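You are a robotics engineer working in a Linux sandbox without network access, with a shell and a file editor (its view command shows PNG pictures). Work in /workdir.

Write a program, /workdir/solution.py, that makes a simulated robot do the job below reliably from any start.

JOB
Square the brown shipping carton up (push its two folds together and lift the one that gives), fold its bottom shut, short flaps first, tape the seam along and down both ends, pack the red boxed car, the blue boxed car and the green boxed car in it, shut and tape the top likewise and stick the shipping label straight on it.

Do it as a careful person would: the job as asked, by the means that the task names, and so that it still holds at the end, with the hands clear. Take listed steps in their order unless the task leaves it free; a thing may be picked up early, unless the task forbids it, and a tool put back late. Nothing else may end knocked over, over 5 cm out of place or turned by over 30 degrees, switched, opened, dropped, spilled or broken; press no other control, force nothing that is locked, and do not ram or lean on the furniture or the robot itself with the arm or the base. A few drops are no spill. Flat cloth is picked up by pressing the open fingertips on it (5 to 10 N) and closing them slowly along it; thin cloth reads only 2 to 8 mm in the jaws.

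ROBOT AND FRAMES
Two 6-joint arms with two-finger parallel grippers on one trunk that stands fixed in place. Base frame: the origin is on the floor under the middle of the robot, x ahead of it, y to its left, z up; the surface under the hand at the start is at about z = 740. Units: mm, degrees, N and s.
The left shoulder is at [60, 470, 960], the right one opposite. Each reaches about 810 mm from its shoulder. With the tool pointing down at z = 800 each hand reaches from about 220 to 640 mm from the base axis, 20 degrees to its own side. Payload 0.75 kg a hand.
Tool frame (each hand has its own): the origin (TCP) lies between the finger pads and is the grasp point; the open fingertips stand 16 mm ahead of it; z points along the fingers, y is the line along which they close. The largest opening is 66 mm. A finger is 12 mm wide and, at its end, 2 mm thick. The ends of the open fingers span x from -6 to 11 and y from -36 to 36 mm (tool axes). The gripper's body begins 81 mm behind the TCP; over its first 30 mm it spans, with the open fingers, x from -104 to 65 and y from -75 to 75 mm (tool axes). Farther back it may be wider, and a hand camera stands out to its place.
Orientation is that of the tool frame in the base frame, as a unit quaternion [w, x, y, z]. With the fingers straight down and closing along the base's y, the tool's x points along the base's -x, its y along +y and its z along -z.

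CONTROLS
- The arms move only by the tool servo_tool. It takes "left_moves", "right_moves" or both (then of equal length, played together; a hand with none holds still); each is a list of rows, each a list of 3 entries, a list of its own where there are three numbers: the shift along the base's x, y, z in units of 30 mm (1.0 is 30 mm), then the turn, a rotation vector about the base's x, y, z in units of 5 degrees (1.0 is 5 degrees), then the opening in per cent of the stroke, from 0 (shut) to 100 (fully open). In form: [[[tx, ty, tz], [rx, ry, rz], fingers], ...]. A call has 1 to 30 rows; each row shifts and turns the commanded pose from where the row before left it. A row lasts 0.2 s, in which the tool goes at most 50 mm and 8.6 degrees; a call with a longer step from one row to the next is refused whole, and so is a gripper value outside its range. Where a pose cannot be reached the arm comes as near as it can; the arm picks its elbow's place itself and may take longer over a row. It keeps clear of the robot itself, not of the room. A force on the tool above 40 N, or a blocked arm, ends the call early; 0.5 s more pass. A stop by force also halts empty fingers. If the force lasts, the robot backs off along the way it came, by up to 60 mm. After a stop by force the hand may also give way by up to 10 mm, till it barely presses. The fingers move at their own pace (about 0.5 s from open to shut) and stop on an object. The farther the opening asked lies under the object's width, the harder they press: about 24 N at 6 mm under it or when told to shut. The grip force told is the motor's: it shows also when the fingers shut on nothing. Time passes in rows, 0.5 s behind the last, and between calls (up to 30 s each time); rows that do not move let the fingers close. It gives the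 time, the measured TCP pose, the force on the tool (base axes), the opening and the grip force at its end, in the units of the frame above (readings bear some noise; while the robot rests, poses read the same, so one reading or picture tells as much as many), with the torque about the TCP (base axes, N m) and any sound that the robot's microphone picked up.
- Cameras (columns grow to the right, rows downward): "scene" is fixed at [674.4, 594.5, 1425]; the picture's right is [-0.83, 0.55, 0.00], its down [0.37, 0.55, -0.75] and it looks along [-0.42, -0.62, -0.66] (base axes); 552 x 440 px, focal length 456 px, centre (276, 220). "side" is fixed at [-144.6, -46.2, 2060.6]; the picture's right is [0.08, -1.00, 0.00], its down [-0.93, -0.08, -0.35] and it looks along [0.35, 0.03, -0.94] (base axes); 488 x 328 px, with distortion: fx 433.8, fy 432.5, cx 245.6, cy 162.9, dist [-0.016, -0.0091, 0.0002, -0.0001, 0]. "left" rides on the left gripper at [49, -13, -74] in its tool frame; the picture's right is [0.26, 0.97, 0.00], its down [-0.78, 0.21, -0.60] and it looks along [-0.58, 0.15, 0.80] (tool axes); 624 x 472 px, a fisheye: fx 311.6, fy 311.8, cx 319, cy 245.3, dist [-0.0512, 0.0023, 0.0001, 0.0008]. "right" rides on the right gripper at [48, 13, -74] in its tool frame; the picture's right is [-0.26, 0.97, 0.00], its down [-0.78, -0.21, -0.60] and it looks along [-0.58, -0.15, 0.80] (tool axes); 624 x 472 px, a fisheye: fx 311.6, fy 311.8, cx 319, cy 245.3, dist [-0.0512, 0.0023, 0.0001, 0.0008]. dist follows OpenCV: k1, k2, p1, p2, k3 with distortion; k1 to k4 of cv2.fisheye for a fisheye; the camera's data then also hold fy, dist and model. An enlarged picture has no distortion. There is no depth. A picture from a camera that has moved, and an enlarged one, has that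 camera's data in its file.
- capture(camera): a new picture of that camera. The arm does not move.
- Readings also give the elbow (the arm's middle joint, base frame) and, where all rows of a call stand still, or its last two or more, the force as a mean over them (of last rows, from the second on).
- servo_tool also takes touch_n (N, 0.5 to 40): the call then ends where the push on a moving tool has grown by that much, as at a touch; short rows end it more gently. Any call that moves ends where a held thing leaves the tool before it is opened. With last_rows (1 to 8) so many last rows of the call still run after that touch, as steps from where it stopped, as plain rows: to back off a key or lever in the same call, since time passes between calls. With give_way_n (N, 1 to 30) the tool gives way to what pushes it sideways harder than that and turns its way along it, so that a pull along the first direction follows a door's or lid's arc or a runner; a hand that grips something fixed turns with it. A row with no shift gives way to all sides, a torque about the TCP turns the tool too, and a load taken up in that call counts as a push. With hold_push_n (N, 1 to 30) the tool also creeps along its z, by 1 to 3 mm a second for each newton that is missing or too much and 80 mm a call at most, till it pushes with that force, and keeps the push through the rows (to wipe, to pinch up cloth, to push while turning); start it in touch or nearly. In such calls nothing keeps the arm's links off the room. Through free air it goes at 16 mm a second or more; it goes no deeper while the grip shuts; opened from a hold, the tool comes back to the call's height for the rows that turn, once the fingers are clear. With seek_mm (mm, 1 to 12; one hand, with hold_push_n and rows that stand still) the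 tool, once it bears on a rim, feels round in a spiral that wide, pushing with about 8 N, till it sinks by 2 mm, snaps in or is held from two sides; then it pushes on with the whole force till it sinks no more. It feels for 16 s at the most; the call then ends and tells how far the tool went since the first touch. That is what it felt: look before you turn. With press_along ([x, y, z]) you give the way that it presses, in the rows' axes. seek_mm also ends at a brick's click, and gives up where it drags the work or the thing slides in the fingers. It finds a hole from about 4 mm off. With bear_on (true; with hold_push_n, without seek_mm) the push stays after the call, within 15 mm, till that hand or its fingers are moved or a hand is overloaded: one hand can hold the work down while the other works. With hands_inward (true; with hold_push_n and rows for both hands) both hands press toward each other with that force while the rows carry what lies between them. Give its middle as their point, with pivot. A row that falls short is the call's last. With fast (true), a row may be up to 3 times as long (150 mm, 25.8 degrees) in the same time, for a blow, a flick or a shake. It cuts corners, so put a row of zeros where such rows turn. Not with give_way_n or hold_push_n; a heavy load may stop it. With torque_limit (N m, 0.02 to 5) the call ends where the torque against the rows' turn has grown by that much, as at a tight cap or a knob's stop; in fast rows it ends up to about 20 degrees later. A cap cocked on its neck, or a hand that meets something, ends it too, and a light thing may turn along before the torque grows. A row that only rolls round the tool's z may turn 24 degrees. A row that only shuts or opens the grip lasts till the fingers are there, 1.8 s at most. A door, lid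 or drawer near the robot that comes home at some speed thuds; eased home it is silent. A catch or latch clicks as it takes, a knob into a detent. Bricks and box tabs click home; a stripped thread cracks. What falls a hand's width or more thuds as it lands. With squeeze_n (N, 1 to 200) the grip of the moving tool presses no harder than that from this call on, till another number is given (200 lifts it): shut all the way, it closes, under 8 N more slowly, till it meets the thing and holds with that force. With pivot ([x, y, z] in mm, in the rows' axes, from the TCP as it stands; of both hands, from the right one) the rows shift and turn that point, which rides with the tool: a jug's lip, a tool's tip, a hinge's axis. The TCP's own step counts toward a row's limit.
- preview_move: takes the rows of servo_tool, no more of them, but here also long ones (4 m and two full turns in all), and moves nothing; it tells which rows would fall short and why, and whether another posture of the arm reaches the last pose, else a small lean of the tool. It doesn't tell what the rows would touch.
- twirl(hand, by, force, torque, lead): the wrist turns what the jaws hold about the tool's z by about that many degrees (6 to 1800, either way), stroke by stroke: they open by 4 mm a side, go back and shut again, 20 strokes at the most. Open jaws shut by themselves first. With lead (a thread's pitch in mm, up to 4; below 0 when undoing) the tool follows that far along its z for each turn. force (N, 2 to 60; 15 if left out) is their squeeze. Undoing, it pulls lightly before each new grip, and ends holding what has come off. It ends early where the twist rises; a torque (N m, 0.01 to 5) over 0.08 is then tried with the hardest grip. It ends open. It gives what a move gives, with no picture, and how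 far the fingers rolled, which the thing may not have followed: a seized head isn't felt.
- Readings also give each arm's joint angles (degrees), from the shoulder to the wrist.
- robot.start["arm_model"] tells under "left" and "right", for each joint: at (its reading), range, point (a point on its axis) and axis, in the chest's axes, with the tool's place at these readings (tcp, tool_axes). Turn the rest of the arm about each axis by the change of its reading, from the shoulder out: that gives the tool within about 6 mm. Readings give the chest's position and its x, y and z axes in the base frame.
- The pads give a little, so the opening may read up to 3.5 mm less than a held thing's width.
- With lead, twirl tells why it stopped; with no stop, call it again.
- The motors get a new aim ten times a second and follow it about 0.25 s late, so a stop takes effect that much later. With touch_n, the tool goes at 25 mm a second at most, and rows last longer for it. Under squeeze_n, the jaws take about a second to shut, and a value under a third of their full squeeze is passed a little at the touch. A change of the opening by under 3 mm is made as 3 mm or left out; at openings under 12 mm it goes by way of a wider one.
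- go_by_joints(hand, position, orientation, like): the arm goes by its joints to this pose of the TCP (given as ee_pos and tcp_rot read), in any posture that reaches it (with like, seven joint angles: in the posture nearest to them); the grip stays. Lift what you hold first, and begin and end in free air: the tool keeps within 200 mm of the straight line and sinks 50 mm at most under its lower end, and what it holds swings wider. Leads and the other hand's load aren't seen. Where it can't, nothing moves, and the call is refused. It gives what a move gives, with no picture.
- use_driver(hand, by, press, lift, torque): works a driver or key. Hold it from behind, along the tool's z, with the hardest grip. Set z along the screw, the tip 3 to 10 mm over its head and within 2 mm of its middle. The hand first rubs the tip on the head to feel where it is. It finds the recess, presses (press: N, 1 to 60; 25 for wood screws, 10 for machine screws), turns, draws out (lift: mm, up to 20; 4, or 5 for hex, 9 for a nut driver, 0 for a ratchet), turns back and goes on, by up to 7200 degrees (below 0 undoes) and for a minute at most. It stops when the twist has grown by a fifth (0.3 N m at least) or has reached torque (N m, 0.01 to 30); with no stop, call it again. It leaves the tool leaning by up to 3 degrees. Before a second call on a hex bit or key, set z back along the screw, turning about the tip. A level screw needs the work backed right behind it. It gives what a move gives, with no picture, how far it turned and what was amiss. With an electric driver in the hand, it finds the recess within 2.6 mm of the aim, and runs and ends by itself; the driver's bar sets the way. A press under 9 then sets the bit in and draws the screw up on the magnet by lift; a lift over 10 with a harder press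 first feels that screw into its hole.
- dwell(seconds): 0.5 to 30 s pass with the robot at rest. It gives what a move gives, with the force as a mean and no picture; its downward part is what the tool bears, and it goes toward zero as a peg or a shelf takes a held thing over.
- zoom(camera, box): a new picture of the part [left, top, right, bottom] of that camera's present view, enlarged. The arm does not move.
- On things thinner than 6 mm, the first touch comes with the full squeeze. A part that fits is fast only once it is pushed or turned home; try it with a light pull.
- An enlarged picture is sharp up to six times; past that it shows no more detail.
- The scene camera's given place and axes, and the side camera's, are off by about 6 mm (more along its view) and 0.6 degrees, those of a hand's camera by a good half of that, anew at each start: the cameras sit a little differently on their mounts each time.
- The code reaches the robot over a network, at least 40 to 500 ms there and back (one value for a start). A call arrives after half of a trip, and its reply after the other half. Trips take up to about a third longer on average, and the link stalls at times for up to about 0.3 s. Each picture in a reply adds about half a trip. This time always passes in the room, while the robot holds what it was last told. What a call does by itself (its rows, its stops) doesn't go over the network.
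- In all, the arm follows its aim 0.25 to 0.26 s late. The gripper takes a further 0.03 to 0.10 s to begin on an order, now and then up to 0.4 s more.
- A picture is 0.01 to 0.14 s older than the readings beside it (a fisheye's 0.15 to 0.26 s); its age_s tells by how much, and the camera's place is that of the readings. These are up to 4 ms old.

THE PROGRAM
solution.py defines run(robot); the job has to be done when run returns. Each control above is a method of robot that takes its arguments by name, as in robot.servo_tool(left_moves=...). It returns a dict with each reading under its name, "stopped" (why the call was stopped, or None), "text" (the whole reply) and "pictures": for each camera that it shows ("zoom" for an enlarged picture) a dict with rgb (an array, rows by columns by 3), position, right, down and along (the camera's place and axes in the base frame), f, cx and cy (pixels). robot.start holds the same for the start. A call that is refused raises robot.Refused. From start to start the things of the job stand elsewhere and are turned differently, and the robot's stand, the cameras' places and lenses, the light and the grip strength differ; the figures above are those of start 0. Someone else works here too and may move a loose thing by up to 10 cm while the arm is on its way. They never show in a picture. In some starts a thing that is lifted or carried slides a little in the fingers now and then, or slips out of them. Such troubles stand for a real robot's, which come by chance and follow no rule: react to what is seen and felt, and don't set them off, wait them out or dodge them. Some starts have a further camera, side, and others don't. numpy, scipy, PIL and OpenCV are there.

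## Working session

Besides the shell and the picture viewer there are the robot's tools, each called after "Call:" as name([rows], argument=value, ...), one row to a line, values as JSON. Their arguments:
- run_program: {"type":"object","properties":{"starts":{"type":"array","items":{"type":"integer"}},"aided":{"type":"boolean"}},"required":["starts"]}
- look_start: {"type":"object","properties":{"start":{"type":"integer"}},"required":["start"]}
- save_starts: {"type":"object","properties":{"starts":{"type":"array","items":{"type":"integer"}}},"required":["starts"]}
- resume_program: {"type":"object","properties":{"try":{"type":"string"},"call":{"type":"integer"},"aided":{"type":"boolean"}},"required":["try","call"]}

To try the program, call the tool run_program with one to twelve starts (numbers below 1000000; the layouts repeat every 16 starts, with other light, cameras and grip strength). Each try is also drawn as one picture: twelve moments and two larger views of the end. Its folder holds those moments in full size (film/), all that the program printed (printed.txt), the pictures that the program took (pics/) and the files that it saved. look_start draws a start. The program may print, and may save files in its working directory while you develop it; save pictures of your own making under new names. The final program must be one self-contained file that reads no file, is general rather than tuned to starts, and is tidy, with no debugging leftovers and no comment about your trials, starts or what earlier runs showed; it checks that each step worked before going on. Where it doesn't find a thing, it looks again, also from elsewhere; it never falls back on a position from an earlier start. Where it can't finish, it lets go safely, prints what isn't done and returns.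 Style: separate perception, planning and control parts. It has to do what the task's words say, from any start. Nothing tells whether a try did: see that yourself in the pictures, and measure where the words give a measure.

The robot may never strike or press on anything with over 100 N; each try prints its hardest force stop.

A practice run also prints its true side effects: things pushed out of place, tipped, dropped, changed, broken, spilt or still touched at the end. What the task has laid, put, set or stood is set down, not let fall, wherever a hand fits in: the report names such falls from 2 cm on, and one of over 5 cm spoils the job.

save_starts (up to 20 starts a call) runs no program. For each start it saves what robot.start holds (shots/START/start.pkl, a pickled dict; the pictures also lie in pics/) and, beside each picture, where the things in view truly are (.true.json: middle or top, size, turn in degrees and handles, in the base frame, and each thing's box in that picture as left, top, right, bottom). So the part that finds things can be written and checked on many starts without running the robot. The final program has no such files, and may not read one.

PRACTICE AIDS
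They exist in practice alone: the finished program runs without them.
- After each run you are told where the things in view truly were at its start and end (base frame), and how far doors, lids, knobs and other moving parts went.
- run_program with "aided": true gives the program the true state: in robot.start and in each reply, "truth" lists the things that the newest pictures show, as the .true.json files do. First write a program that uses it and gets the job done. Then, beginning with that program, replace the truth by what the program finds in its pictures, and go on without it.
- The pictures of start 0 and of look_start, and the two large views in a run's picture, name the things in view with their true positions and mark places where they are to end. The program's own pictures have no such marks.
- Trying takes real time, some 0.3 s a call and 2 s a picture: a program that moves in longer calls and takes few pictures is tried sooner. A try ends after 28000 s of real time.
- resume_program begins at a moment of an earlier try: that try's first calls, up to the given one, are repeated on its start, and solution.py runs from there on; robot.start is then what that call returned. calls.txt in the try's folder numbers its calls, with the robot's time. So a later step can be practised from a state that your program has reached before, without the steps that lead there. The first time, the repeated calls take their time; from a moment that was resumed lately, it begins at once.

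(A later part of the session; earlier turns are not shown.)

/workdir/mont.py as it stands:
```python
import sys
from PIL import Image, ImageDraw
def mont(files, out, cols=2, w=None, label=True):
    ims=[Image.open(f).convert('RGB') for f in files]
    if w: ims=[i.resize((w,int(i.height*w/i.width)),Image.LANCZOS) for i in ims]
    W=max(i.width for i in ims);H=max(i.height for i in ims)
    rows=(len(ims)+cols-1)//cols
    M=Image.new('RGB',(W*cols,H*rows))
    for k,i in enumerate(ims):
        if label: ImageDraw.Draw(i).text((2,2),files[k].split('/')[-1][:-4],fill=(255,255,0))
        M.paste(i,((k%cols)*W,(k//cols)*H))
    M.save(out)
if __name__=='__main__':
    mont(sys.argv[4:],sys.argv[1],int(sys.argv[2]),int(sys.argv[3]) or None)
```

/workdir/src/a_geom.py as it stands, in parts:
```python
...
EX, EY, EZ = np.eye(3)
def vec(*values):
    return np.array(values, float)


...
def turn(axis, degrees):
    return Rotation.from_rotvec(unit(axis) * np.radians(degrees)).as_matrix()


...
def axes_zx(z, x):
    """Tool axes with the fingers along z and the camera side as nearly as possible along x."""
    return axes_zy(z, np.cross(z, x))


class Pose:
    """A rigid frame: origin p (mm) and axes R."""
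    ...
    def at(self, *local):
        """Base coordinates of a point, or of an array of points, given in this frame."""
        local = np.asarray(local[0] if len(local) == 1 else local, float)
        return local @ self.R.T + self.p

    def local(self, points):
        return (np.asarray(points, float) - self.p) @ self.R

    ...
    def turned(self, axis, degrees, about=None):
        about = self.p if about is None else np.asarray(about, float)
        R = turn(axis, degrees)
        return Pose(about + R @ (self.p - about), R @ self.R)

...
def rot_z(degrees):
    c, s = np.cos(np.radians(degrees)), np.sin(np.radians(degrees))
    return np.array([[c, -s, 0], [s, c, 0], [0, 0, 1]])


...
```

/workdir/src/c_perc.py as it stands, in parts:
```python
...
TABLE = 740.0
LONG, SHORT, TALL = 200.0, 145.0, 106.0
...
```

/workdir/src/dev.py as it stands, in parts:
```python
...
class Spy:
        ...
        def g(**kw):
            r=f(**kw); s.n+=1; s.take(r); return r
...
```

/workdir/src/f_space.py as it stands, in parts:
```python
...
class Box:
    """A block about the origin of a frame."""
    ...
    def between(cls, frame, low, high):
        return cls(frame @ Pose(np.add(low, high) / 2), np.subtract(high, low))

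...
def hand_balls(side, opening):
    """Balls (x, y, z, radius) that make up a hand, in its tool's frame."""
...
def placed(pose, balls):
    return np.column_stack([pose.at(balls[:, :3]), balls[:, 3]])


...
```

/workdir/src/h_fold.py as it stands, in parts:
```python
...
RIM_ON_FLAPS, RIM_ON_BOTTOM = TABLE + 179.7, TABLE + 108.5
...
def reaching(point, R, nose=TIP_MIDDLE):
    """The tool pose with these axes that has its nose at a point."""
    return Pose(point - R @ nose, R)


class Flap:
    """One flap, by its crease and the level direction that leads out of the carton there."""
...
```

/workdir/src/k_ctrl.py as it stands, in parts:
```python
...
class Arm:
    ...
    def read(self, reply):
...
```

```bash
cd /workdir && for e in 26 27 32 36 37 38 39 43 45; do echo "=== e$e"; cat exp/e$e.py; done; cat tl.py
```

```text
=== e26
def run(robot):
    rig=mkrig(robot,'033_start1/ck_table'); C=Pose(*rig.kw['C']); u,v=C.x,C.y; zl,zr=rig.kw['zl'],rig.kw['zr']; rig.kw['C']=C
    for a in rig.arms.values(): a.nose=tp
    s=rig.move(hands(C.at(-106,-10,zl),C.at(251,-10,zr+2.6),20,v),pushes={'left':0*EZ,'right':0*EZ},rest=1); rig.settle('left','right',within=0.6)
    l0,r0=C.at(-100,-10,zl-.5),C.at(245,-10,zr+2.6)
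    s=rig.move(hands(l0+2*u,r0-2*u,20,v),speed=15,rest=1)
    s=rig.move(hands(l0,r0,20,v),pushes={'left':11*u-1*EZ,'right':-11*u},rest=1)
    for th,f,lam in ((8,15,20),(16,14.5,20),(25,12,20),(35,8,22)):
        r=l0+200*u+turn(v,-th)@u*145; x=unit(r-l0)
        s=rig.move(hands(l0,r,lam,v,lam-th*.4),pushes={'left':f*x-1*EZ,'right':-f*x+.5*EZ},speed=30,rest=1); rep(rig,C,f'th{th} f{f}',s)
        if s: return
    for th,f,z,lam in ((45,6,60,20),(60,4.5,110,28),(75,4,150,38),(90,3.5,180,45)):
        m=C.at(60,-10,z); d=diag(th)
        s=rig.move(hands(m-u*d/2,m+u*d/2,lam,v),pushes={'left':f*u+.5*EZ,'right':-f*u+.5*EZ},speed=50,rest=1); rep(rig,C,f'th{th} f{f}',s)
        if s: return
    film(rig,C.at(70,0,160),cams=('left','right','scene'))
    mark(rig,'90',f=f)
=== e27
def run(robot):
    rig=mkrig(robot,'040_start1',84); C=rig.kw['C']; u,v=C.x,C.y; f=3.5
    def hold(th,z,lam,psi,f,speed=60,x=u):
        m=vec(440,20,740+z); d=diag(th); w=np.cross(EZ,x)
        return rig.move(hands(m-x*d/2,m+x*d/2,lam,turn(x,psi)@w),pushes={'left':f*x+.5*EZ,'right':-f*x+.5*EZ},speed=speed,spin=25,rest=1)
    for th,z,lam,psi,f in ((95,230,55,-15,3.5),(95,230,70,-40,3.5),(95,230,82,-65,3.5),(95,220,90,-90,3.5),(105,200,90,-90,3.2),(110,160,90,-90,3.0)):
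        s=hold(th,z,lam,psi,f); rep(rig,C,f'th{th} f{f} psi{psi}',s); log('   ',rig.left.posture,rig.right.posture)
        if s: return
    film(rig,C.at(70,0,160),cams=('left','right','scene'))
    s=hold(110,134,90,-90,3,30); rep(rig,C,'down',s); mark(rig,'down')
    for th,f in ((105,1.5),(100,0),(90,0),(75,0),(55,0)):
        s=hold(th,134,90,-90,f,30); rep(rig,C,f'th{th} f{f}',s)
    film(rig,C.at(70,0,160),cams=('left','right','scene'))
    mark(rig,'free')
=== e32
def run(robot):
    rig=mkrig(robot,'041_start1',95); C=rig.kw['C']; u,v=C.x,C.y
    def hold(th,z,f,speed=60,x=heading(-78)):
        m=vec(425,20,740+z); d=diag(th); w=np.cross(EZ,x)
        return rig.move(hands(m-x*d/2,m+x*d/2,90,-EZ),pushes={'left':f*x+.5*EZ,'right':-f*x+.5*EZ},speed=speed,spin=25,rest=1)
    for th,z,f in ((105,190,3.2),(124,180,3.2),(135,175,3.2),(115,165,2),(102,152,1),(92,150,0),(40,150,0)):
        s=hold(th,z,f); rep(rig,C,f'th{th} f{f}',s)
        if s: return
    B=tbox(rig); log(B.p,yaw_of(B.x)); rig.things['carton']=Box(B,(215,160,253))
    E={'left':-1,'right':1}; tq=vec(3.2,0,17)
    P=lambda al,r,lam: {k:tip_pose(short_tip(B,e,al,r),axes_zx(turn(B.y,e*lam)@-EZ,EZ-e*B.x),tq).advanced(-5.8*abs(np.sin(np.radians(90-al-lam)))) for k,e in E.items()}
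    N=lambda al,f: {k:f*(-e*B.x*np.cos(np.radians(al))-EZ*np.sin(np.radians(al))) for k,e in E.items()}
    for k in SIDES:
        rig.arms[k].nose=tq; tight(rig,k,P(-15,55,80)[k]); rig.go(k,P(-15,55,80)[k],grip=50)
    rig.settle(*SIDES); mark(rig,'short',B=B); angles(rig)
    def rp(tag,s): log(tag,rig.robot.n,[(B.R.T@(a.pose.p-a.aim.p)).round() for a in rig.arms.values()],[(B.R.T@a.felt()).round() for a in rig.arms.values()],int(rig.room('left',('carton',)).gaps(rig.left.posture)[-1]),s or ''); angles(rig)
    for al,r,lam,f in ((0,55,80,0),(8,55,76,5),(20,55,66,5),(40,55,48,5),(65,53,30,5),(90,50,20,5)):
        s=rig.move(P(al,r,lam),pushes=N(al,f),speed=40,rest=1); rp(f'a{al}',s)
        if s: return
    film(rig,B.p,220,cams=('left','scene')); mark(rig,'90')
    rig.move({k:[P(60,53,30)[k],P(20,55,40)[k]] for k in E},pushes=N(0,0),speed=60,rest=2); rp('rel',s)
    s=rig.move({k:[P(60,42,30)[k],P(90,38,33)[k],P(110,33,33)[k],P(130,30,33)[k]] for k in E},pushes=N(110,8),speed=40,rest=2); rp('a130',s)
    film(rig,B.p,220,cams=('left','scene'))
    rig.move({k:[P(90,38,33)[k],P(60,42,33)[k],P(20,45,40)[k]] for k in E},pushes=N(0,0),speed=60,rest=2); rp('rel',s)
    mark(rig,'end'); angles(rig)
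=== e36
def run(robot):
    rig=mkrig(robot,'048_start1',133); rim=see_rim(rig)
    for a in rig.arms.values(): a.nose=TIP_MIDDLE
    F={'left':Flap(rim,-rim.x,False),'right':Flap(rim,rim.x,False)}
    s=strokes(rig,F,[(92,42,28,5),(112,40,29,6),(134,38,29,8)],speed=40,rest=1); rp(rig,rim,'over',s)
    rig.note(rig.robot.dwell(seconds=10)); rp(rig,rim,'dwelt',s)
    s=strokes(rig,F,[(100,40,29,3),(50,42,29,0)],speed=60); rig.move({k:a.aim.advanced(-70) for k,a in rig.arms.items()},rest=1); rp(rig,rim,'free',s)
    rig.go('left',rest_joints('left')); rim=see_rim(rig)
    # turn
    near=Flap(rim,-rim.y,True); R=axes_zx(turn(rim.y,22)@-EZ,rim.x); grip=reaching(near.crease+EZ*48,R)
    tight(rig,'right',grip.advanced(-50)); rig.go('right',grip.advanced(-50),grip=45,rest=2); rig.settle('right')
    s=rig.move({'right':grip},speed=80,rest=1); s=rig.move(grips={'right':0},rest=3); rp(rig,rim,'pinch',s)
    goal=Pose((385,-25,rim.p[2]),rot_z(-28)); rel=rim.inv()@grip
    s=rig.move({'right':[rim.toward(goal,k)@rel for k in np.linspace(0,1,8)[1:]]},speed=60,spin=20,rest=2); rp(rig,goal,'turned',s); rig.settle('right'); 
    rig.move(grips={'right':40},rest=2); rig.move({'right':rig.right.aim.advanced(-60)}); rp(rig,goal,'let go',s)
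    if len(sys.argv)>0 and 'dry' in sys.argv[0]: rim=goal; rig.things['carton']=standing_box(rim)
    else: rim=see_rim(rig)
    near,far=Flap(rim,-rim.y,True),Flap(rim,rim.y,True)
    tight(rig,'right',near.hand(-20,60,80,True,20)); rig.go('right',near.hand(-20,60,80,True,20),grip=0,rest=2); rig.settle('right')
    hold=lambda z: reaching(rim.at(0,24,z),axes_zx(turn(rim.y,-7-max(0,z-28)*.2)@turn(rim.x,-5)@-EZ,-rim.y))
    tight(rig,'left',hold(100)); tight(rig,'left',hold(0)); rig.go('left',hold(95),grip=66,rest=2); rig.move({'left':hold(28)},rest=2); rig.settle('left',within=1)
    mark(rig,'above',rim=rim); film(rig,rim.p,200,cams=('left','scene'))
    s=rig.move({'left':hold(-8)},pushes={'left':-6*EZ},speed=40,rest=2); rp(rig,rim,'hold',s); film(rig,rim.p,200,cams=('left','scene'))
    for al,r,lam,f in ((0,60,80,0),(12,60,75,2),(30,60,62,5),(50,58,52,6),(70,55,50,6),(90,50,50,7)):
        s=rig.move({'right':near.hand(al,r,lam,True,20),'left':hold(-8)},pushes={'right':f*near.inward(al),'left':-6*EZ-0.7*f*np.cos(np.radians(al))*rim.y},speed=40,rest=1); rp(rig,rim,f'near{al}',s)
        if s: return
    film(rig,rim.p,200,cams=('left','scene')); mark(rig,'near')
    s=rig.move({'left':hold(95)},pushes={'left':0*EZ}); rig.things['carton']=standing_box(rim)
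    s=rig.move({'right':near.hand(90,48,50,True,20)},pushes={'right':-10*EZ}); rp(rig,rim,'left up',s)
    tight(rig,'left',far.hand(-20,60,80)); rig.go('left',far.hand(-20,60,80),grip=50,rest=2); rig.settle('left')
    s=rig.move({'right':near.hand(90,48,17,True,20)},rest=1); rp(rig,rim,'right steep',s)
    for al,r,lam,f in ((0,60,80,0),(12,60,75,2),(30,60,62,5),(50,58,55,6),(70,55,55,6),(90,50,55,7)):
        s=rig.move({'left':far.hand(al,r,lam),'right':near.hand(90,48,17,True,20)},pushes={'left':f*far.inward(al),'right':-11*EZ+0.7*f*np.cos(np.radians(al))*rim.y},speed=40,rest=1); rp(rig,rim,f'far{al}',s)
        if s: return
    film(rig,rim.p,200,cams=('left','scene')); mark(rig,'both')
=== e37
def run(robot):
    rig=mkrig(robot,'053_start1',161); rim=see_rim(rig)
    near,far=Flap(rim,-rim.y,True),Flap(rim,rim.y,True)
    tight(rig,'right',near.hand(-20,60,80,True,20)); rig.go('right',near.hand(-20,60,80,True,20),grip=0,rest=2)
    tight(rig,'left',far.hand(-20,60,80)); rig.go('left',far.hand(-20,60,80),grip=50,rest=2); rig.settle(*SIDES); mark(rig,'sym',rim=rim)
    for al,r,lam,f in ((0,60,80,0),(8,60,78,5),(17,60,72,7),(19,60,70,10),(21,60,70,14)):
        s=rig.move({'left':far.hand(al,r,lam),'right':near.hand(al,r,lam,True,20)},pushes={'left':f*far.inward(al),'right':f*near.inward(al)},speed=15,rest=3); rp(rig,rim,f'sym{al}',s)
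        if s: return
    film(rig,rim.p,200,cams=('left','scene'))
=== e38
def run(robot):
    rig=mkrig(robot,'054_start1',175); rim=rig.kw['rim']
    near,far=Flap(rim,-rim.y,True),Flap(rim,rim.y,True)
    def go(al,r,lam,f,**k):
        s=rig.move({'left':far.hand(al,r,lam),'right':near.hand(al,r,lam,True,20)},pushes={'left':f*far.inward(al),'right':f*near.inward(al)},**k); rp(rig,rim,f'sym{al} {f}',s); return s
    go(21,60,70,11,speed=15,rest=1)
    for k in range(4):
        rig.note(rig.robot.dwell(seconds=6)); rp(rig,rim,'dwell')
    for k in range(4):
        go(21,60,70,6,rest=1); go(24,60,70,14,rest=2)
    for al,r,lam,f in ((35,60,58,8),(50,58,52,7),(70,55,50,7),(90,50,50,8)):
        if go(al,r,lam,f,speed=30,rest=1): return
    mark(rig,'shut')
    film(rig,rim.p,200,cams=('left','scene'))
=== e39
def run(robot):
    rig=mkrig(robot,'055_start1',210); rim=rig.kw['rim']
    near,far=Flap(rim,-rim.y,True),Flap(rim,rim.y,True)
    rig.note(rig.robot.dwell(seconds=8))
    rig.move({'left':[far.hand(50,55,50),far.hand(25,70,50).advanced(-30)],'right':[near.hand(50,55,50,True,20),near.hand(25,70,50,True,20).advanced(-30)]},pushes={k:0*EZ for k in SIDES},speed=60,rest=1); rp(rig,rim,'rel')
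    rig.things['carton']=standing_box(rim,46)
    H=take_gun(rig); log(H.p,H.R.round(2))
    hold=lambda z,u=-55: reaching(rim.at(u,0,z),axes_zx(turn(rim.y,-18)@-EZ,-rim.x))
    tight(rig,'left',hold(60)); rig.go('left',hold(60),grip=54,rest=2); rig.settle('left')
    s=rig.move({'left':hold(3)},pushes={'left':-19*EZ},speed=30,rest=2); rp(rig,rim,'hold',s); rig.things['carton']=standing_box(rim,3)
    T=lambda u,z,phi: gun_pose(rim,H,u,z,phi)
    tight(rig,'right',T(140,-45,92)); rig.go('right',T(140,-45,92),rest=2,pace=.7); H=true_hold(rig) if 'dry' not in sys.argv[0] else H; log(H.p,H.R.round(2))
    rig.move({'right':T(135,-45,92)},rest=2); rig.settle('right'); mark(rig,'gun',H=H); tg(rig)
    film(rig,rim.at(100,0,0),150,('right','left','scene','side'))
    s=rig.move({'right':T(116.3,-45,92)},speed=30,rest=1); rp(rig,rim,'touch',s)
    s=rig.move(pushes={'right':-4*rim.x},rest=2); rp(rig,rim,'press',s); tg(rig); tape_truth(rig)
    s=rig.move({'right':T(116.3,-5,92)},speed=25,rest=1); rp(rig,rim,'up',s); tg(rig); tape_truth(rig)
    film(rig,rim.at(100,0,0),150,('right','left','scene','side'))
    s=rig.move({'right':[T(115,5,90),T(110,12,90),T(100,14.4,90)]},pushes={'right':-6*EZ},speed=20,rest=1); rp(rig,rim,'edge',s)
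    s=rig.move({'right':T(60,14.4,85)},pushes={'right':-10*EZ},speed=25,rest=1); rp(rig,rim,'top',s); tg(rig); tape_truth(rig)
    film(rig,rim.at(100,0,0),150,('right','left','scene','side')); mark(rig,'top')
=== e43
def run(robot):
    rig=mkrig(robot,'056_start1',234); rim=rig.kw['rim']; H=rig.kw['H']; X=rim.x; L,R=rig.left,rig.right
    T=lambda u,z,phi: gun_pose(rim,H,u,z,phi)
    def mv(tag,path,push,left=None,speed=25,**k):
        s=rig.move({'right':path},pushes={'right':push,**({} if left is None else {'left':left})},speed=speed,spin=15,rest=1,**k); rp(rig,rim,tag,s,False)
        if s or R.pose.gap(R.aim)[0]>30: raise Trouble(s)
    mv('near',T(130,-50,99),0*X)
    mv('touch',T(116.3,-50,99),-7*X,-22*EZ+2*X)
    mv('up',T(116.3,-25,96),-7*X+2*EZ)
    mv('up',T(116.3,-4,93),-7*X+2*EZ)
    mv('ease',T(116.3,-1,92),-2.5*X+2*EZ,-19*EZ)
    off=rim.local(R.pose.at(R.nose))[0]-116.3; log('off',off)
    g=H.at(-34,0,29); G=Pose(g,H.R); H=G@Pose((0,0,0),rot_z(-np.degrees(off/172)))@G.inv()@H; R.nose=H.at(ROLLER); R.burden=gun_balls(H); rig.kw['H']=H
    mv('same',T(116.3,0,90),-2.5*X+2*EZ)
    mv('edge',[T(115,10,88),T(110,18,86)],-2*X+2*EZ)
    mv('over',[T(93,18,84)],-2*X+1*EZ)
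    mv('on',[T(93,14.4,82)],-1.5*X-9*EZ); mark(rig,'on'); film(rig,rim.at(100,0,0),100,('left',))
    mv('top',T(45,14.4,78),-2*X-10*EZ); angles(rig)
    rig.move(pushes={'right':-10*EZ-.5*X})
    s=rig.move({'left':L.aim.advanced(-60)},pushes={'left':0*EZ},rest=1); rp(rig,rim,'left off',s); mark(rig,'top')
    lean=turn(rim.R@heading(120+90),22)@EZ
    hold=lambda z: reaching(rim.at(50,55,z),axes_zx(-lean,-rim.y))
    tight(rig,'left',hold(60)); rig.go('left',hold(60).shifted(rim.y*50),grip=0,rest=2)
    mv('mid',T(-20,14.4,52),-2*X-10*EZ); angles(rig)
    rig.move({'left':hold(30)},rest=1); rig.settle('left'); s=rig.move({'left':hold(3)},pushes={'left':-16*EZ},speed=30,rest=1); rp(rig,rim,'hold2',s); mark(rig,'hold2')
    film(rig,rim.at(0,0,0),130,('left','scene'))
    mv('end',T(-96,14.4,35),-2*X-9*EZ); angles(rig)
    mv('off',[T(-110,12,30),T(-122,2,28),T(-124,-8,26)],-1*X-2*EZ,-20*EZ)
    mv('wall',T(-116.3,-8,26),7*X-2*EZ,-22*EZ-2*X)
    film(rig,rim.at(-100,0,0),130,('left','scene')); mark(rig,'wall')
    mv('down',T(-116.3,-48,26),7*X-2*EZ); tg(rig)
    film(rig,rim.at(-100,0,0),130,('scene','side')); mark(rig,'down')
    for phi in (34,42,50,58): mv(f'phi{phi}',T(-116.3,-48,phi),7*X-2*EZ)
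    film(rig,rim.at(-100,0,0),130,('scene','side'))
    mv('ease',T(-120,-48,58),0*X,-19*EZ); mv('away',T(-160,-48,58),0*X); angles(rig); tape_truth(rig)
    film(rig,rim.at(-100,0,0),130,('scene','side')); mark(rig,'away')
=== e45
def run(robot):
    rig=mkrig(robot,'065_start1',313); rim=see_rim(rig); L,R=rig.left,rig.right; rig.things.pop('red tape gun',0); rig.things.update(gun_boxes(rig.kw['G']))
    station=Pose((380,-30,0),rot_z(-28)); body=set_on_table(Pose(rim.p,rim.R@rot_y(180)))
    for a in rig.arms.values(): a.nose=TIP_MIDDLE
    best=None
    t0=time.time()
    for x,y,yaw,sense in [(x,y,yaw,sense) for x in (370,400) for y in (-30,10) for yaw in (-15,0,12) for sense in (1,-1)]:
        turns=quarter_turns(body,Pose((x,y,0),rot_z(yaw)),sense)
        sc=[[rig.best_posture(k,[t.hand(k,0,0,25)]+t.path(k)+[t.hand(k,1,0,25)],('carton',),50)[1] for k in SIDES] for t in turns]
        m=np.min(sc)+np.mean(sc)/4
        if best is None or m>best[0]: best=(m,turns); station=Pose((x,y,0),rot_z(yaw)); log('plan',x,y,yaw,sense,np.array(sc).ravel())
    log('plan',time.time()-t0)
    for t in best[1]:
        rig.things['carton']=body_box(t.body)
        for k in SIDES:
            q,_=rig.best_posture(k,[t.hand(k,0,0,25)]+t.path(k),('carton',),50); rig.go(k,q,grip=50,rest=2)
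        rig.settle(*SIDES); P=lambda sh,f,up=0: {k:f*t.inward(k,sh)+up*EZ for k in SIDES}
        s=rig.move({k:t.hand(k,0) for k in SIDES},speed=40); s=rig.move(pushes=P(0,8),rest=2); rp(rig,station,'press',s)
        s=rig.move({k:t.path(k)[:1] for k in SIDES},pushes=P(0,8,.6),speed=50,rest=1); rp(rig,station,'lift',s)
        s=rig.move({k:t.path(k)[1:] for k in SIDES},pushes=P(1,8,.6),speed=70,spin=25,rest=1); rp(rig,station,'turned',s); film(rig,t.goal.p,200)
        s=rig.move({k:t.hand(k,1,-2) for k in SIDES},pushes=P(1,7),speed=30,rest=1); rp(rig,station,'down',s)
        rig.move(pushes=P(1,0),rest=1); s=rig.move({k:t.hand(k,1,5,25) for k in SIDES},speed=40,rest=1); rp(rig,station,'free',s)
    rig.things['carton']=body_box(t.goal); rig.kw['upright']=True; see_rim(rig); mark(rig,'upright'); film(rig,t.goal.p,200)
    rim=Pose(vec(*station.p[:2],RIM_ON_BOTTOM),station.R) if 'dry' in sys.argv[0] else see_rim(rig)
    if rim.y[1]<0: rim=rim@Pose(R=rot_z(180))
    F={'left':Flap(rim,rim.y,True),'right':Flap(rim,-rim.y,True)}
    def inner(k,al,r,lean,gap=0):
        f=F[k]; return reaching(f.face(al,r)+(3.8+gap)*f.inward(al),axes_zx(turn(f.along,lean)@-EZ,-f.out),BACK_EDGE)
    for k in SIDES:
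        rig.arms[k].nose=BACK_EDGE; q,sc=rig.best_posture(k,[inner(k,0,90,14,20),inner(k,0,58,14,20),inner(k,-45,58,25)],('carton',),50); log('plan',q,sc); rig.go(k,q,grip=50,rest=2)
    rig.settle(*SIDES); s=rig.move({k:inner(k,0,58,14,20) for k in SIDES},speed=60,rest=1); rp(rig,rim,'in',s); film(rig,rim.p,200)
    for al,lean,f in ((8,14,0),(0,14,5),(-20,16,6),(-45,25,6)):
        s=rig.move({k:inner(k,al,58,lean) for k in SIDES},pushes={k:-f*F[k].inward(al) for k in SIDES},speed=30,rest=1); rp(rig,rim,f'out{al}',s)
    film(rig,rim.p,200)
    s=rig.move({k:[inner(k,-15,60,14,12),inner(k,-10,100,14,10)] for k in SIDES},pushes={k:0*EZ for k in SIDES},speed=50,rest=1); rp(rig,rim,'rel',s)
    mark(rig,'spread',rim=rim); film(rig,rim.p,200)
import sys,glob,os,json
exec(''.join(open(f).read() for f in sorted(glob.glob('/workdir/src/[a-z]_*.py')))+open('/workdir/src/dev.py').read())
def rectify(v, frame, xr, yr, scale=2):
    xs=np.arange(xr[0],xr[1],1/scale); ys=np.arange(yr[1],yr[0],-1/scale)
    X,Y=np.meshgrid(xs,ys); P=frame.at(np.stack([X,Y,0*X],-1))
    px=v.pixels(P).astype(np.float32)
    return cv2.remap(v.rgb,px[...,0],px[...,1],cv2.INTER_CUBIC)
def grid(ims,cols,out='m.png',w=None):
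    if w: ims=[cv2.resize(i,(w,int(i.shape[0]*w/i.shape[1])),interpolation=cv2.INTER_AREA) for i in ims]
    H=max(i.shape[0] for i in ims);W=max(i.shape[1] for i in ims); rows=(len(ims)+cols-1)//cols
    M=np.zeros((H*rows,W*cols,3),np.uint8)
    for k,i in enumerate(ims): M[(k//cols)*H:(k//cols)*H+i.shape[0],(k%cols)*W:(k%cols)*W+i.shape[1]]=i
    Image.fromarray(M).save(out)
def ruled(v,F,xr,yr,scale,step=10,gamma=1):
    im=rectify(v,F,xr,yr,scale); im=(255*(im/255)**gamma).astype(np.uint8); o=im.copy()
    for x in range(int(np.ceil(xr[0]/step))*step,xr[1],step):
        X=int((x-xr[0])*scale); cv2.line(o,(X,0),(X,9999),(255,0,0) if x==0 else (0,255,255),1)
    for y in range(int(np.ceil(yr[0]/step))*step,yr[1],step):
        Y=int((yr[1]-y)*scale); cv2.line(o,(0,Y),(9999,Y),(255,0,0) if y==0 else (0,255,255),1)
    im=cv2.addWeighted(im,.75,o,.25,0)
    for x in range(int(np.ceil(xr[0]/step/2))*step*2,xr[1],step*2): cv2.putText(im,str(x),(int((x-xr[0])*scale),10),0,.35,(255,255,0))
    for y in range(int(np.ceil(yr[0]/step/2))*step*2,yr[1],step*2): cv2.putText(im,str(y),(0,int((yr[1]-y)*scale)),0,.35,(255,255,0))
    return im
def last(): return sorted(glob.glob('/workdir/runs/*'))[-1]+'/'
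```

```bash
cd /workdir && python3 lay.py; ls shots/1/pics; cat shots/1/pics/*side.true.json | head -c 5000
```

```text
000_left.json
000_left.png
000_left.true.json
000_right.json
000_right.png
000_right.true.json
000_scene.json
000_scene.png
000_scene.true.json
000_side.json
000_side.png
000_side.true.json
{"time_s": 0.0, "things": [{"name": "brown shipping carton", "centre": [495.0, 66.0, 742.0], "size": [200.0, 106.0, 4.0], "yaw": -103.0, "tilt": 0, "foot_top_z": [740.0, 743.0]}, {"name": "red boxed car", "centre": [405.0, 366.0, 761.0], "size": [122.0, 52.0, 43.0], "yaw": -53.0, "tilt": 0, "foot_top_z": [740.0, 783.0], "box": [136, 141, 173, 160]}, {"name": "brown shipping carton inside", "top": [449.0, 76.0, 816.0], "size": [188.0, 133.0], "yaw": -103.0}, {"name": "blue boxed car", "centre": [659.0, 246.0, 761.0], "size": [122.0, 52.0, 43.0], "yaw": -18.0, "tilt": 0, "foot_top_z": [740.0, 783.0], "box": [207, 97, 242, 131]}, {"name": "green boxed car", "centre": [543.0, 375.0, 761.0], "size": [122.0, 52.0, 43.0], "yaw": -80.0, "tilt": 0, "foot_top_z": [740.0, 783.0], "box": [160, 105, 195, 134]}, {"name": "shipping label", "centre": [643.0, -376.0, 815.0], "size": [76.0, 114.0, 0.0], "yaw": -59.0, "tilt": 0, "foot_top_z": [814.0, 816.0], "box": [367, 192, 393, 227]}, {"name": "brown shipping carton left bottom flap", "centre": [417.0, 112.0, 748.0], "handles": [[384.0, 95.0, 749.0]], "moves": "turns", "axis": [-0.22, -0.97, 0.03], "pivot": [453.0, 104.0, 748.0], "now": 0.0, "shut_open": [90.0, 0.0], "box": [194, 168, 233, 197]}, {"name": "brown shipping carton back bottom flap", "centre": [375.0, -56.0, 751.0], "handles": [[340.0, -81.0, 751.0]], "moves": "turns", "axis": [-0.22, -0.98, 0.0], "pivot": [411.0, -64.0, 751.0], "now": 0.0, "shut_open": [90.0, 0.0], "box":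 [241, 203, 278, 254]}, {"name": "brown shipping carton front bottom flap", "centre": [407.0, 86.0, 742.0], "handles": [[386.0, 124.0, 742.0]], "moves": "turns", "axis": [0.22, 0.98, 0.0], "pivot": [443.0, 78.0, 742.0], "now": 0.0, "shut_open": [90.0, 0.0]}, {"name": "brown shipping carton left wall", "centre": [501.0, 93.0, 748.0], "moves": "turns", "axis": [-0.98, 0.22, 0.0], "pivot": [485.0, 22.0, 749.0], "now": 2.0, "shut_open": [90.0, 0.0], "box": [210, 149, 260, 192]}, {"name": "brown shipping carton back wall", "centre": [463.0, -75.0, 751.0], "moves": "turns", "axis": [-0.98, 0.22, 0.0], "pivot": [441.0, -173.0, 749.0], "now": 178.0, "shut_open": [90.0, 0.0], "box": [243, 176, 302, 240]}, {"name": "brown shipping carton left top flap", "centre": [585.0, 74.0, 748.0], "handles": [[613.0, 68.0, 748.0]], "moves": "turns", "axis": [0.22, 0.97, -0.03], "pivot": [549.0, 82.0, 748.0], "now": 0.0, "shut_open": [90.0, 0.0], "box": [232, 136, 275, 177]}, {"name": "brown shipping carton front top flap", "centre": [583.0, 46.0, 742.0], "handles": [[611.0, 40.0, 742.0]], "moves": "turns", "axis": [-0.22, -0.98, 0.0], "pivot": [547.0, 54.0, 742.0], "now": 0.0, "shut_open": [90.0, 0.0], "box": [247, 136, 275, 177]}, {"name": "brown shipping carton back top flap", "centre": [551.0, -95.0, 751.0], "handles": [[579.0, -101.0, 751.0]], "moves": "turns", "axis": [0.22, 0.98, 0.0], "pivot": [515.0, -87.0, 751.0], "now": 0.0, "shut_open": [90.0, 0.0], "box": [261, 164, 317, 217]}]}
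```

View /workdir/m.png

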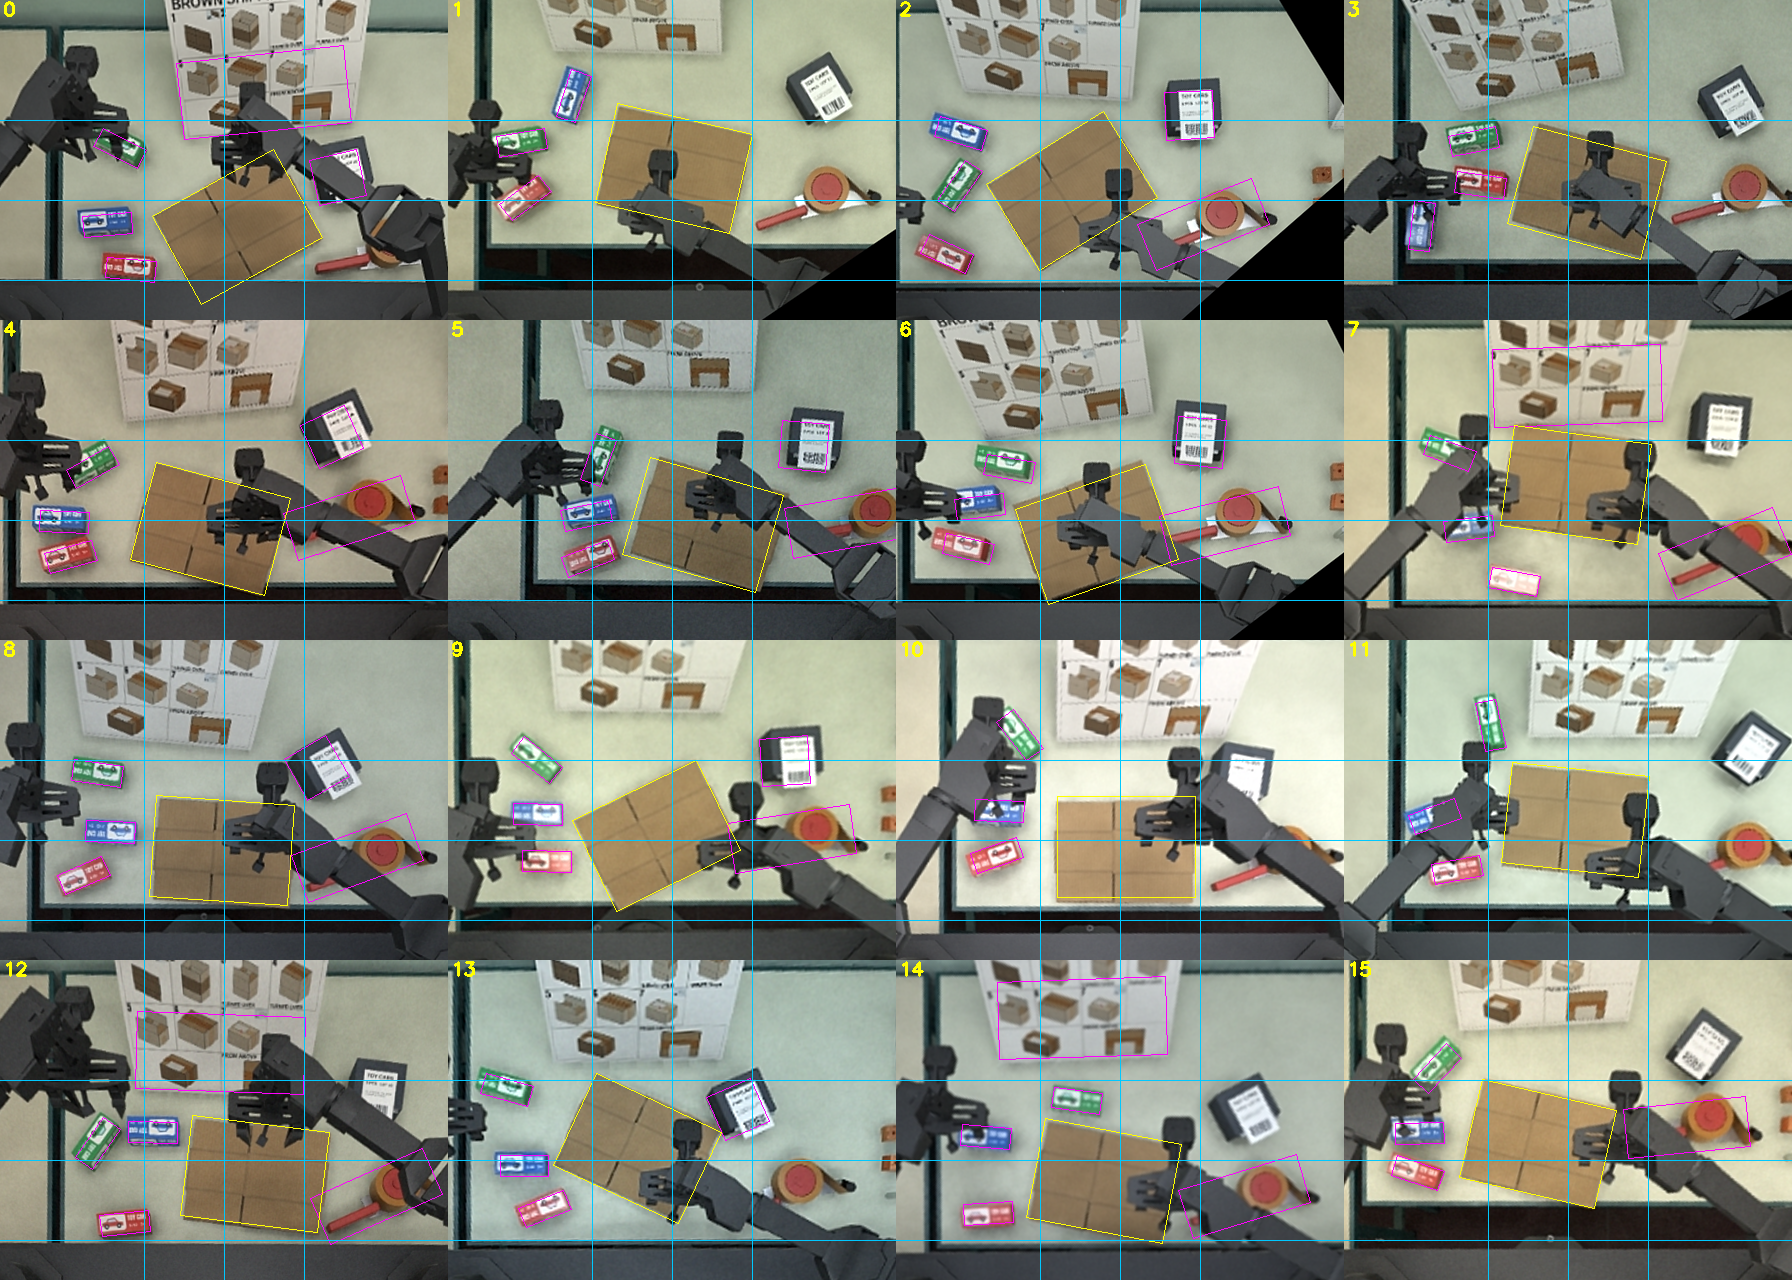

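```bash
cd /workdir && python3 t3.py; python3 mont.py m2.png 2 800 start0/pics/000_scene.png start0/pics/000_side.png start0/pics/000_left.png start0/pics/000_right.png
```

```text
 0 r(226,232,85) [(-10, 'l', 180)] b(338,291,-85) [(31, 'l', 180)] g(529,259,63) [(45, 'l', 180)]  F [430, -291] -77
 1 r(405,366,-53) [(50, 'l', 180)] b(659,246,-18) [(16, 'l', 180)] g(543,375,-80) [(44, 'l', 0)]  F [643, -376] -59
 2 r(266,432,66) [(23, 'l', 0)] b(566,397,73) [(34, 'l', 180)] g(435,401,145) [(49, 'l', 0)]  F [587, -175] -87
 3 r(436,219,-98) [(38, 'l', 180)] b(334,365,173) [] g(546,235,-79) [(34, 'l', 180)]  F [598, -407] -60
 4 r(308,383,-74) [(19, 'l', 0)] b(395,399,-92) [(20, 'l', 0)] g(531,328,-60) [(50, 'l', 180)]  F [584, -281] -66
 5 r(303,210,111) [(27, 'l', 0)] b(410,213,-78) [(26, 'l', 0)] g(550,184,-19) [(48, 'l', 180)]  F [558, -328] -95
 6 r(327,379,77) [(30, 'l', 0)] b(433,349,-83) [(29, 'l', 0)] g(528,276,80) [(21, 'l', 0)]  F [568, -198] -95
 7 r(245,134,-101) [(1, 'l', 180)] b(378,247,-83) [(50, 'l', 180)] g(567,296,70) [(36, 'l', 180)]  F [592, -358] -96
 8 r(311,351,-67) [(31, 'l', 0)] b(420,283,87) [(28, 'l', 0)] g(566,316,82) [(42, 'l', 0)]  F [557, -245] -60
 9 r(347,313,-91) [(38, 'l', 180)] b(464,335,89) [(38, 'l', 180)] g(599,337,-129) [(39, 'l', 0)]  F [571, -284] -86
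10 r(361,307,109) [(38, 'l', 180)] b(472,301,-92) [(32, 'l', 0)] g(662,250,-142) []  F [531, -282] -99
11 r(325,276,-79) [(50, 'l', 180)] b(458,332,110) [(50, 'l', 180)] g(686,193,-168) []  F [596, -418] -126
12 r(241,247,-84) [(-4, 'l', 0)] b(469,177,89) [(30, 'l', 180)] g(442,316,145) [(20, 'l', 0)]  F [527, -355] -97
13 r(278,318,112) [(26, 'l', 0)] b(385,369,-90) [(45, 'l', 0)] g(575,412,74) [(46, 'l', 180)]  F [502, -176] -66
14 r(266,329,-86) [(18, 'l', 0)] b(458,335,-95) [(50, 'l', 180)] g(548,107,-98) [(15, 'l', 180)]  F [497, -310] -62
15 r(367,376,-109) [(28, 'l', 180)] b(466,371,-89) [(25, 'l', 180)] g(628,326,-43) [(38, 'l', 180)]  F [639, -302] -127
```

View /workdir/m2.png

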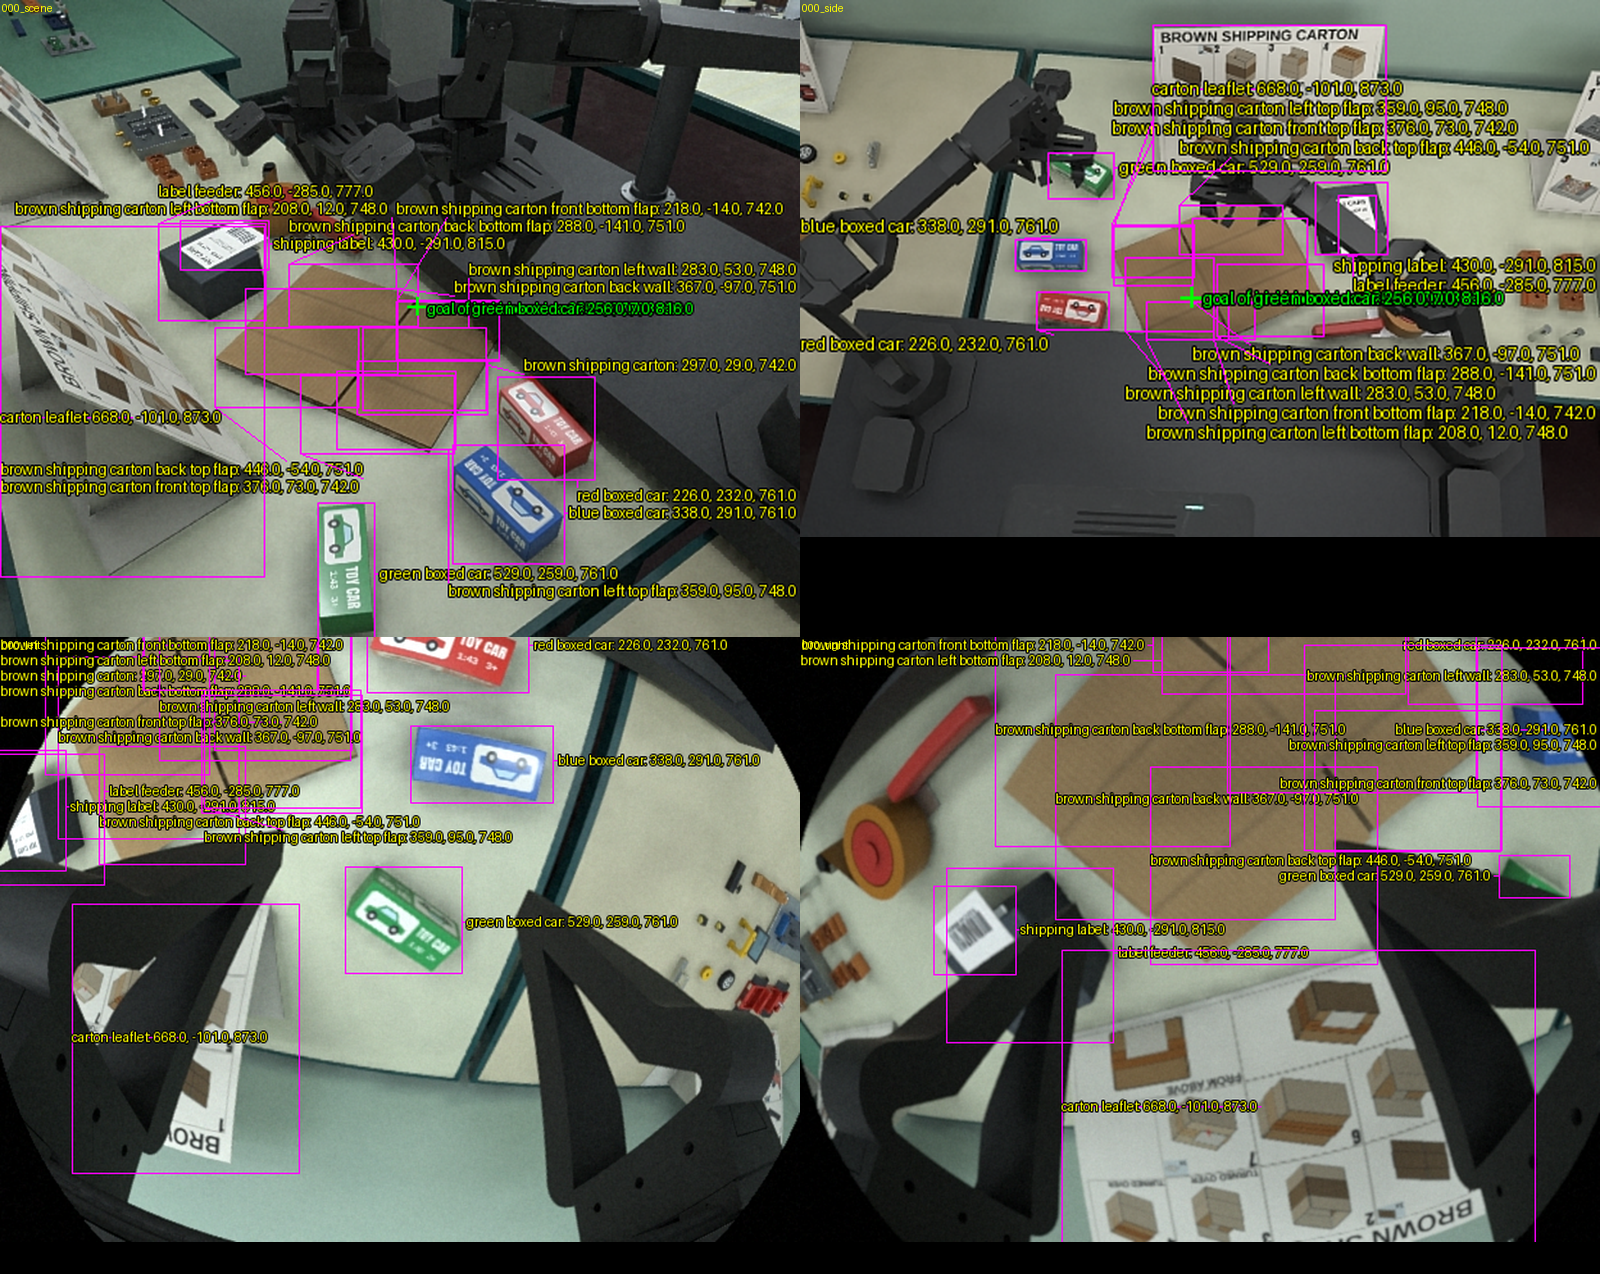

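```bash
cd /workdir && cat > src/j_pack.py <<'EOF'


# ---------------------------------------------------------------- planning: packing
#
# A car's frame lies in the middle of its box, x along it. The hand takes it by one end and leans over the other,
# which keeps the hand's body between the flaps.

CAR = vec(122, 52, 43)
FLOOR = TABLE + 7.6
PACKING_TILT, PACKING_OFFSET = 28.0, -38.0
BERTHS = ((59.0, 22.0), (-59.0, -22.0), (0.0, 0.0))


def car_grip(car, tilt=PACKING_TILT, offset=PACKING_OFFSET, depth=19.0):
    return reaching(car.at(offset, 0, CAR[2] / 2 - depth), axes_zx(turn(car.y, tilt) @ -EZ, car.x))


def berth(rim, index, height=0.0):
    """Where a car is let go: across the carton, and at its ends rolled so that the hand leans to the middle."""
    along, roll = BERTHS[index]
    R = turn(rim.y, -roll) @ rim.R @ rot_z(90)
    return Pose(vec(*rim.at(along, 0, 0)[:2], FLOOR + height + np.abs(R[2]) @ CAR / 2), R)


def open_carton_boxes(rim, long_angle, short_angle=0.0):
    boxes = {}
    for k, (out, long) in enumerate(((rim.x, False), (rim.y, True), (-rim.x, False), (-rim.y, True))):
        flap, half = Flap(rim, out, long), LONG / 2 if long else SHORT / 2
        wall = Pose(flap.crease, np.column_stack([out, flap.along, EZ]))
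        boxes[f"carton wall {k}"] = Box.between(wall, (-2, -half, -TALL), (2, half, 0))
        boxes[f"carton flap {k}"] = Box.between(wall.turned(flap.along, -(long_angle if long else short_angle)),
                                                (-2, -half, 0), (2, half, 74))
    return boxes
EOF
cat > t4.py <<'EOF'
exec(open('tl.py').read())
rim=Pose((400,0,RIM_ON_BOTTOM),rot_z(0))
def gaps(pose,balls,B):
    b=placed(pose,balls); out={}
    for n,x in B.items():
        d=np.abs(x.frame.local(b[:,:3]))-x.half; out[n]=(np.sqrt((np.maximum(d,0)**2).sum(1))+np.minimum(d.max(1),0)-b[:,3]).min()
    return out
B=open_carton_boxes(rim,-18)
for tilt,off in ((20,-30),(24,-34),(28,-38),(34,-42)):
  for k in range(3):
    o=[]
    for h in (0,20,50,80,110):
        c=berth(rim,k,h); g=gaps(car_grip(c,tilt,off),hand_balls('left',62),B); n=min(g,key=g.get); o.append(f'{n[7:]}:{g[n]:.0f}')
    print(tilt,off,k,o)
EOF
python3 t4.py
```

```text
20 -30 0 ['flap 0:-18', 'flap 0:-18', 'flap 0:-12', 'flap 0:-11', 'flap 0:-8']
20 -30 1 ['flap 2:-18', 'flap 2:-18', 'flap 2:-12', 'flap 2:-11', 'flap 2:-8']
20 -30 2 ['flap 3:1', 'flap 3:9', 'flap 0:22', 'flap 0:31', 'flap 0:43']
24 -34 0 ['flap 0:-19', 'flap 0:-19', 'flap 0:-15', 'flap 0:-10', 'flap 0:-9']
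24 -34 1 ['flap 2:-19', 'flap 2:-19', 'flap 2:-15', 'flap 2:-10', 'flap 2:-9']
24 -34 2 ['flap 3:7', 'flap 1:15', 'flap 0:22', 'flap 0:29', 'flap 0:42']
28 -38 0 ['flap 0:-20', 'flap 0:-20', 'flap 0:-18', 'flap 0:-10', 'flap 0:-9']
28 -38 1 ['flap 2:-20', 'flap 2:-20', 'flap 2:-18', 'flap 2:-10', 'flap 2:-9']
28 -38 2 ['wall 1:14', 'wall 1:14', 'flap 0:22', 'flap 0:27', 'flap 3:40']
34 -42 0 ['flap 0:-18', 'flap 0:-18', 'flap 0:-18', 'flap 0:-10', 'flap 0:-10']
34 -42 1 ['flap 2:-18', 'flap 2:-18', 'flap 2:-18', 'flap 2:-10', 'flap 2:-10']
34 -42 2 ['flap 1:0', 'flap 1:11', 'flap 1:18', 'flap 0:25', 'flap 1:36']
```

```bash
cd /workdir && sed -i 's/axes_zx(turn(car.y, tilt) @ -EZ, car.x))/axes_zx(turn(car.y, tilt) @ -car.z, car.x))/' src/j_pack.py && python3 t4.py; sed -i 's/BERTHS = .*/BERTHS = ((57.0, 25.0), (-57.0, -25.0), (0.0, 0.0))/' src/j_pack.py;  python3 t4.py | grep "^28"
```

```text
20 -30 0 ['flap 3:-0', 'flap 0:4', 'flap 0:4', 'flap 0:4', 'flap 0:8']
20 -30 1 ['flap 3:-0', 'flap 2:4', 'flap 2:4', 'flap 2:4', 'flap 2:8']
20 -30 2 ['flap 3:1', 'flap 3:9', 'flap 0:22', 'flap 0:31', 'flap 0:43']
24 -34 0 ['flap 0:3', 'flap 0:3', 'flap 0:4', 'flap 0:4', 'flap 0:8']
24 -34 1 ['flap 2:3', 'flap 2:3', 'flap 2:4', 'flap 2:4', 'flap 2:8']
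24 -34 2 ['flap 3:7', 'flap 1:15', 'flap 0:22', 'flap 0:29', 'flap 0:42']
28 -38 0 ['flap 0:1', 'flap 0:1', 'flap 0:3', 'flap 0:3', 'flap 0:7']
28 -38 1 ['flap 2:1', 'flap 2:1', 'flap 2:3', 'flap 2:3', 'flap 2:7']
28 -38 2 ['wall 1:14', 'wall 1:14', 'flap 0:22', 'flap 0:27', 'flap 3:40']
34 -42 0 ['flap 1:-2', 'flap 0:-1', 'flap 0:2', 'flap 0:2', 'flap 0:7']
34 -42 1 ['flap 1:-2', 'flap 2:-1', 'flap 2:2', 'flap 2:2', 'flap 2:7']
34 -42 2 ['flap 1:0', 'flap 1:11', 'flap 1:18', 'flap 0:25', 'flap 1:36']
28 -38 0 ['wall 0:8', 'flap 0:8', 'flap 0:8', 'flap 0:8', 'flap 0:11']
28 -38 1 ['wall 2:8', 'flap 2:8', 'flap 2:8', 'flap 2:8', 'flap 2:11']
28 -38 2 ['wall 1:14', 'wall 1:14', 'flap 0:22', 'flap 0:27', 'flap 3:40']
```

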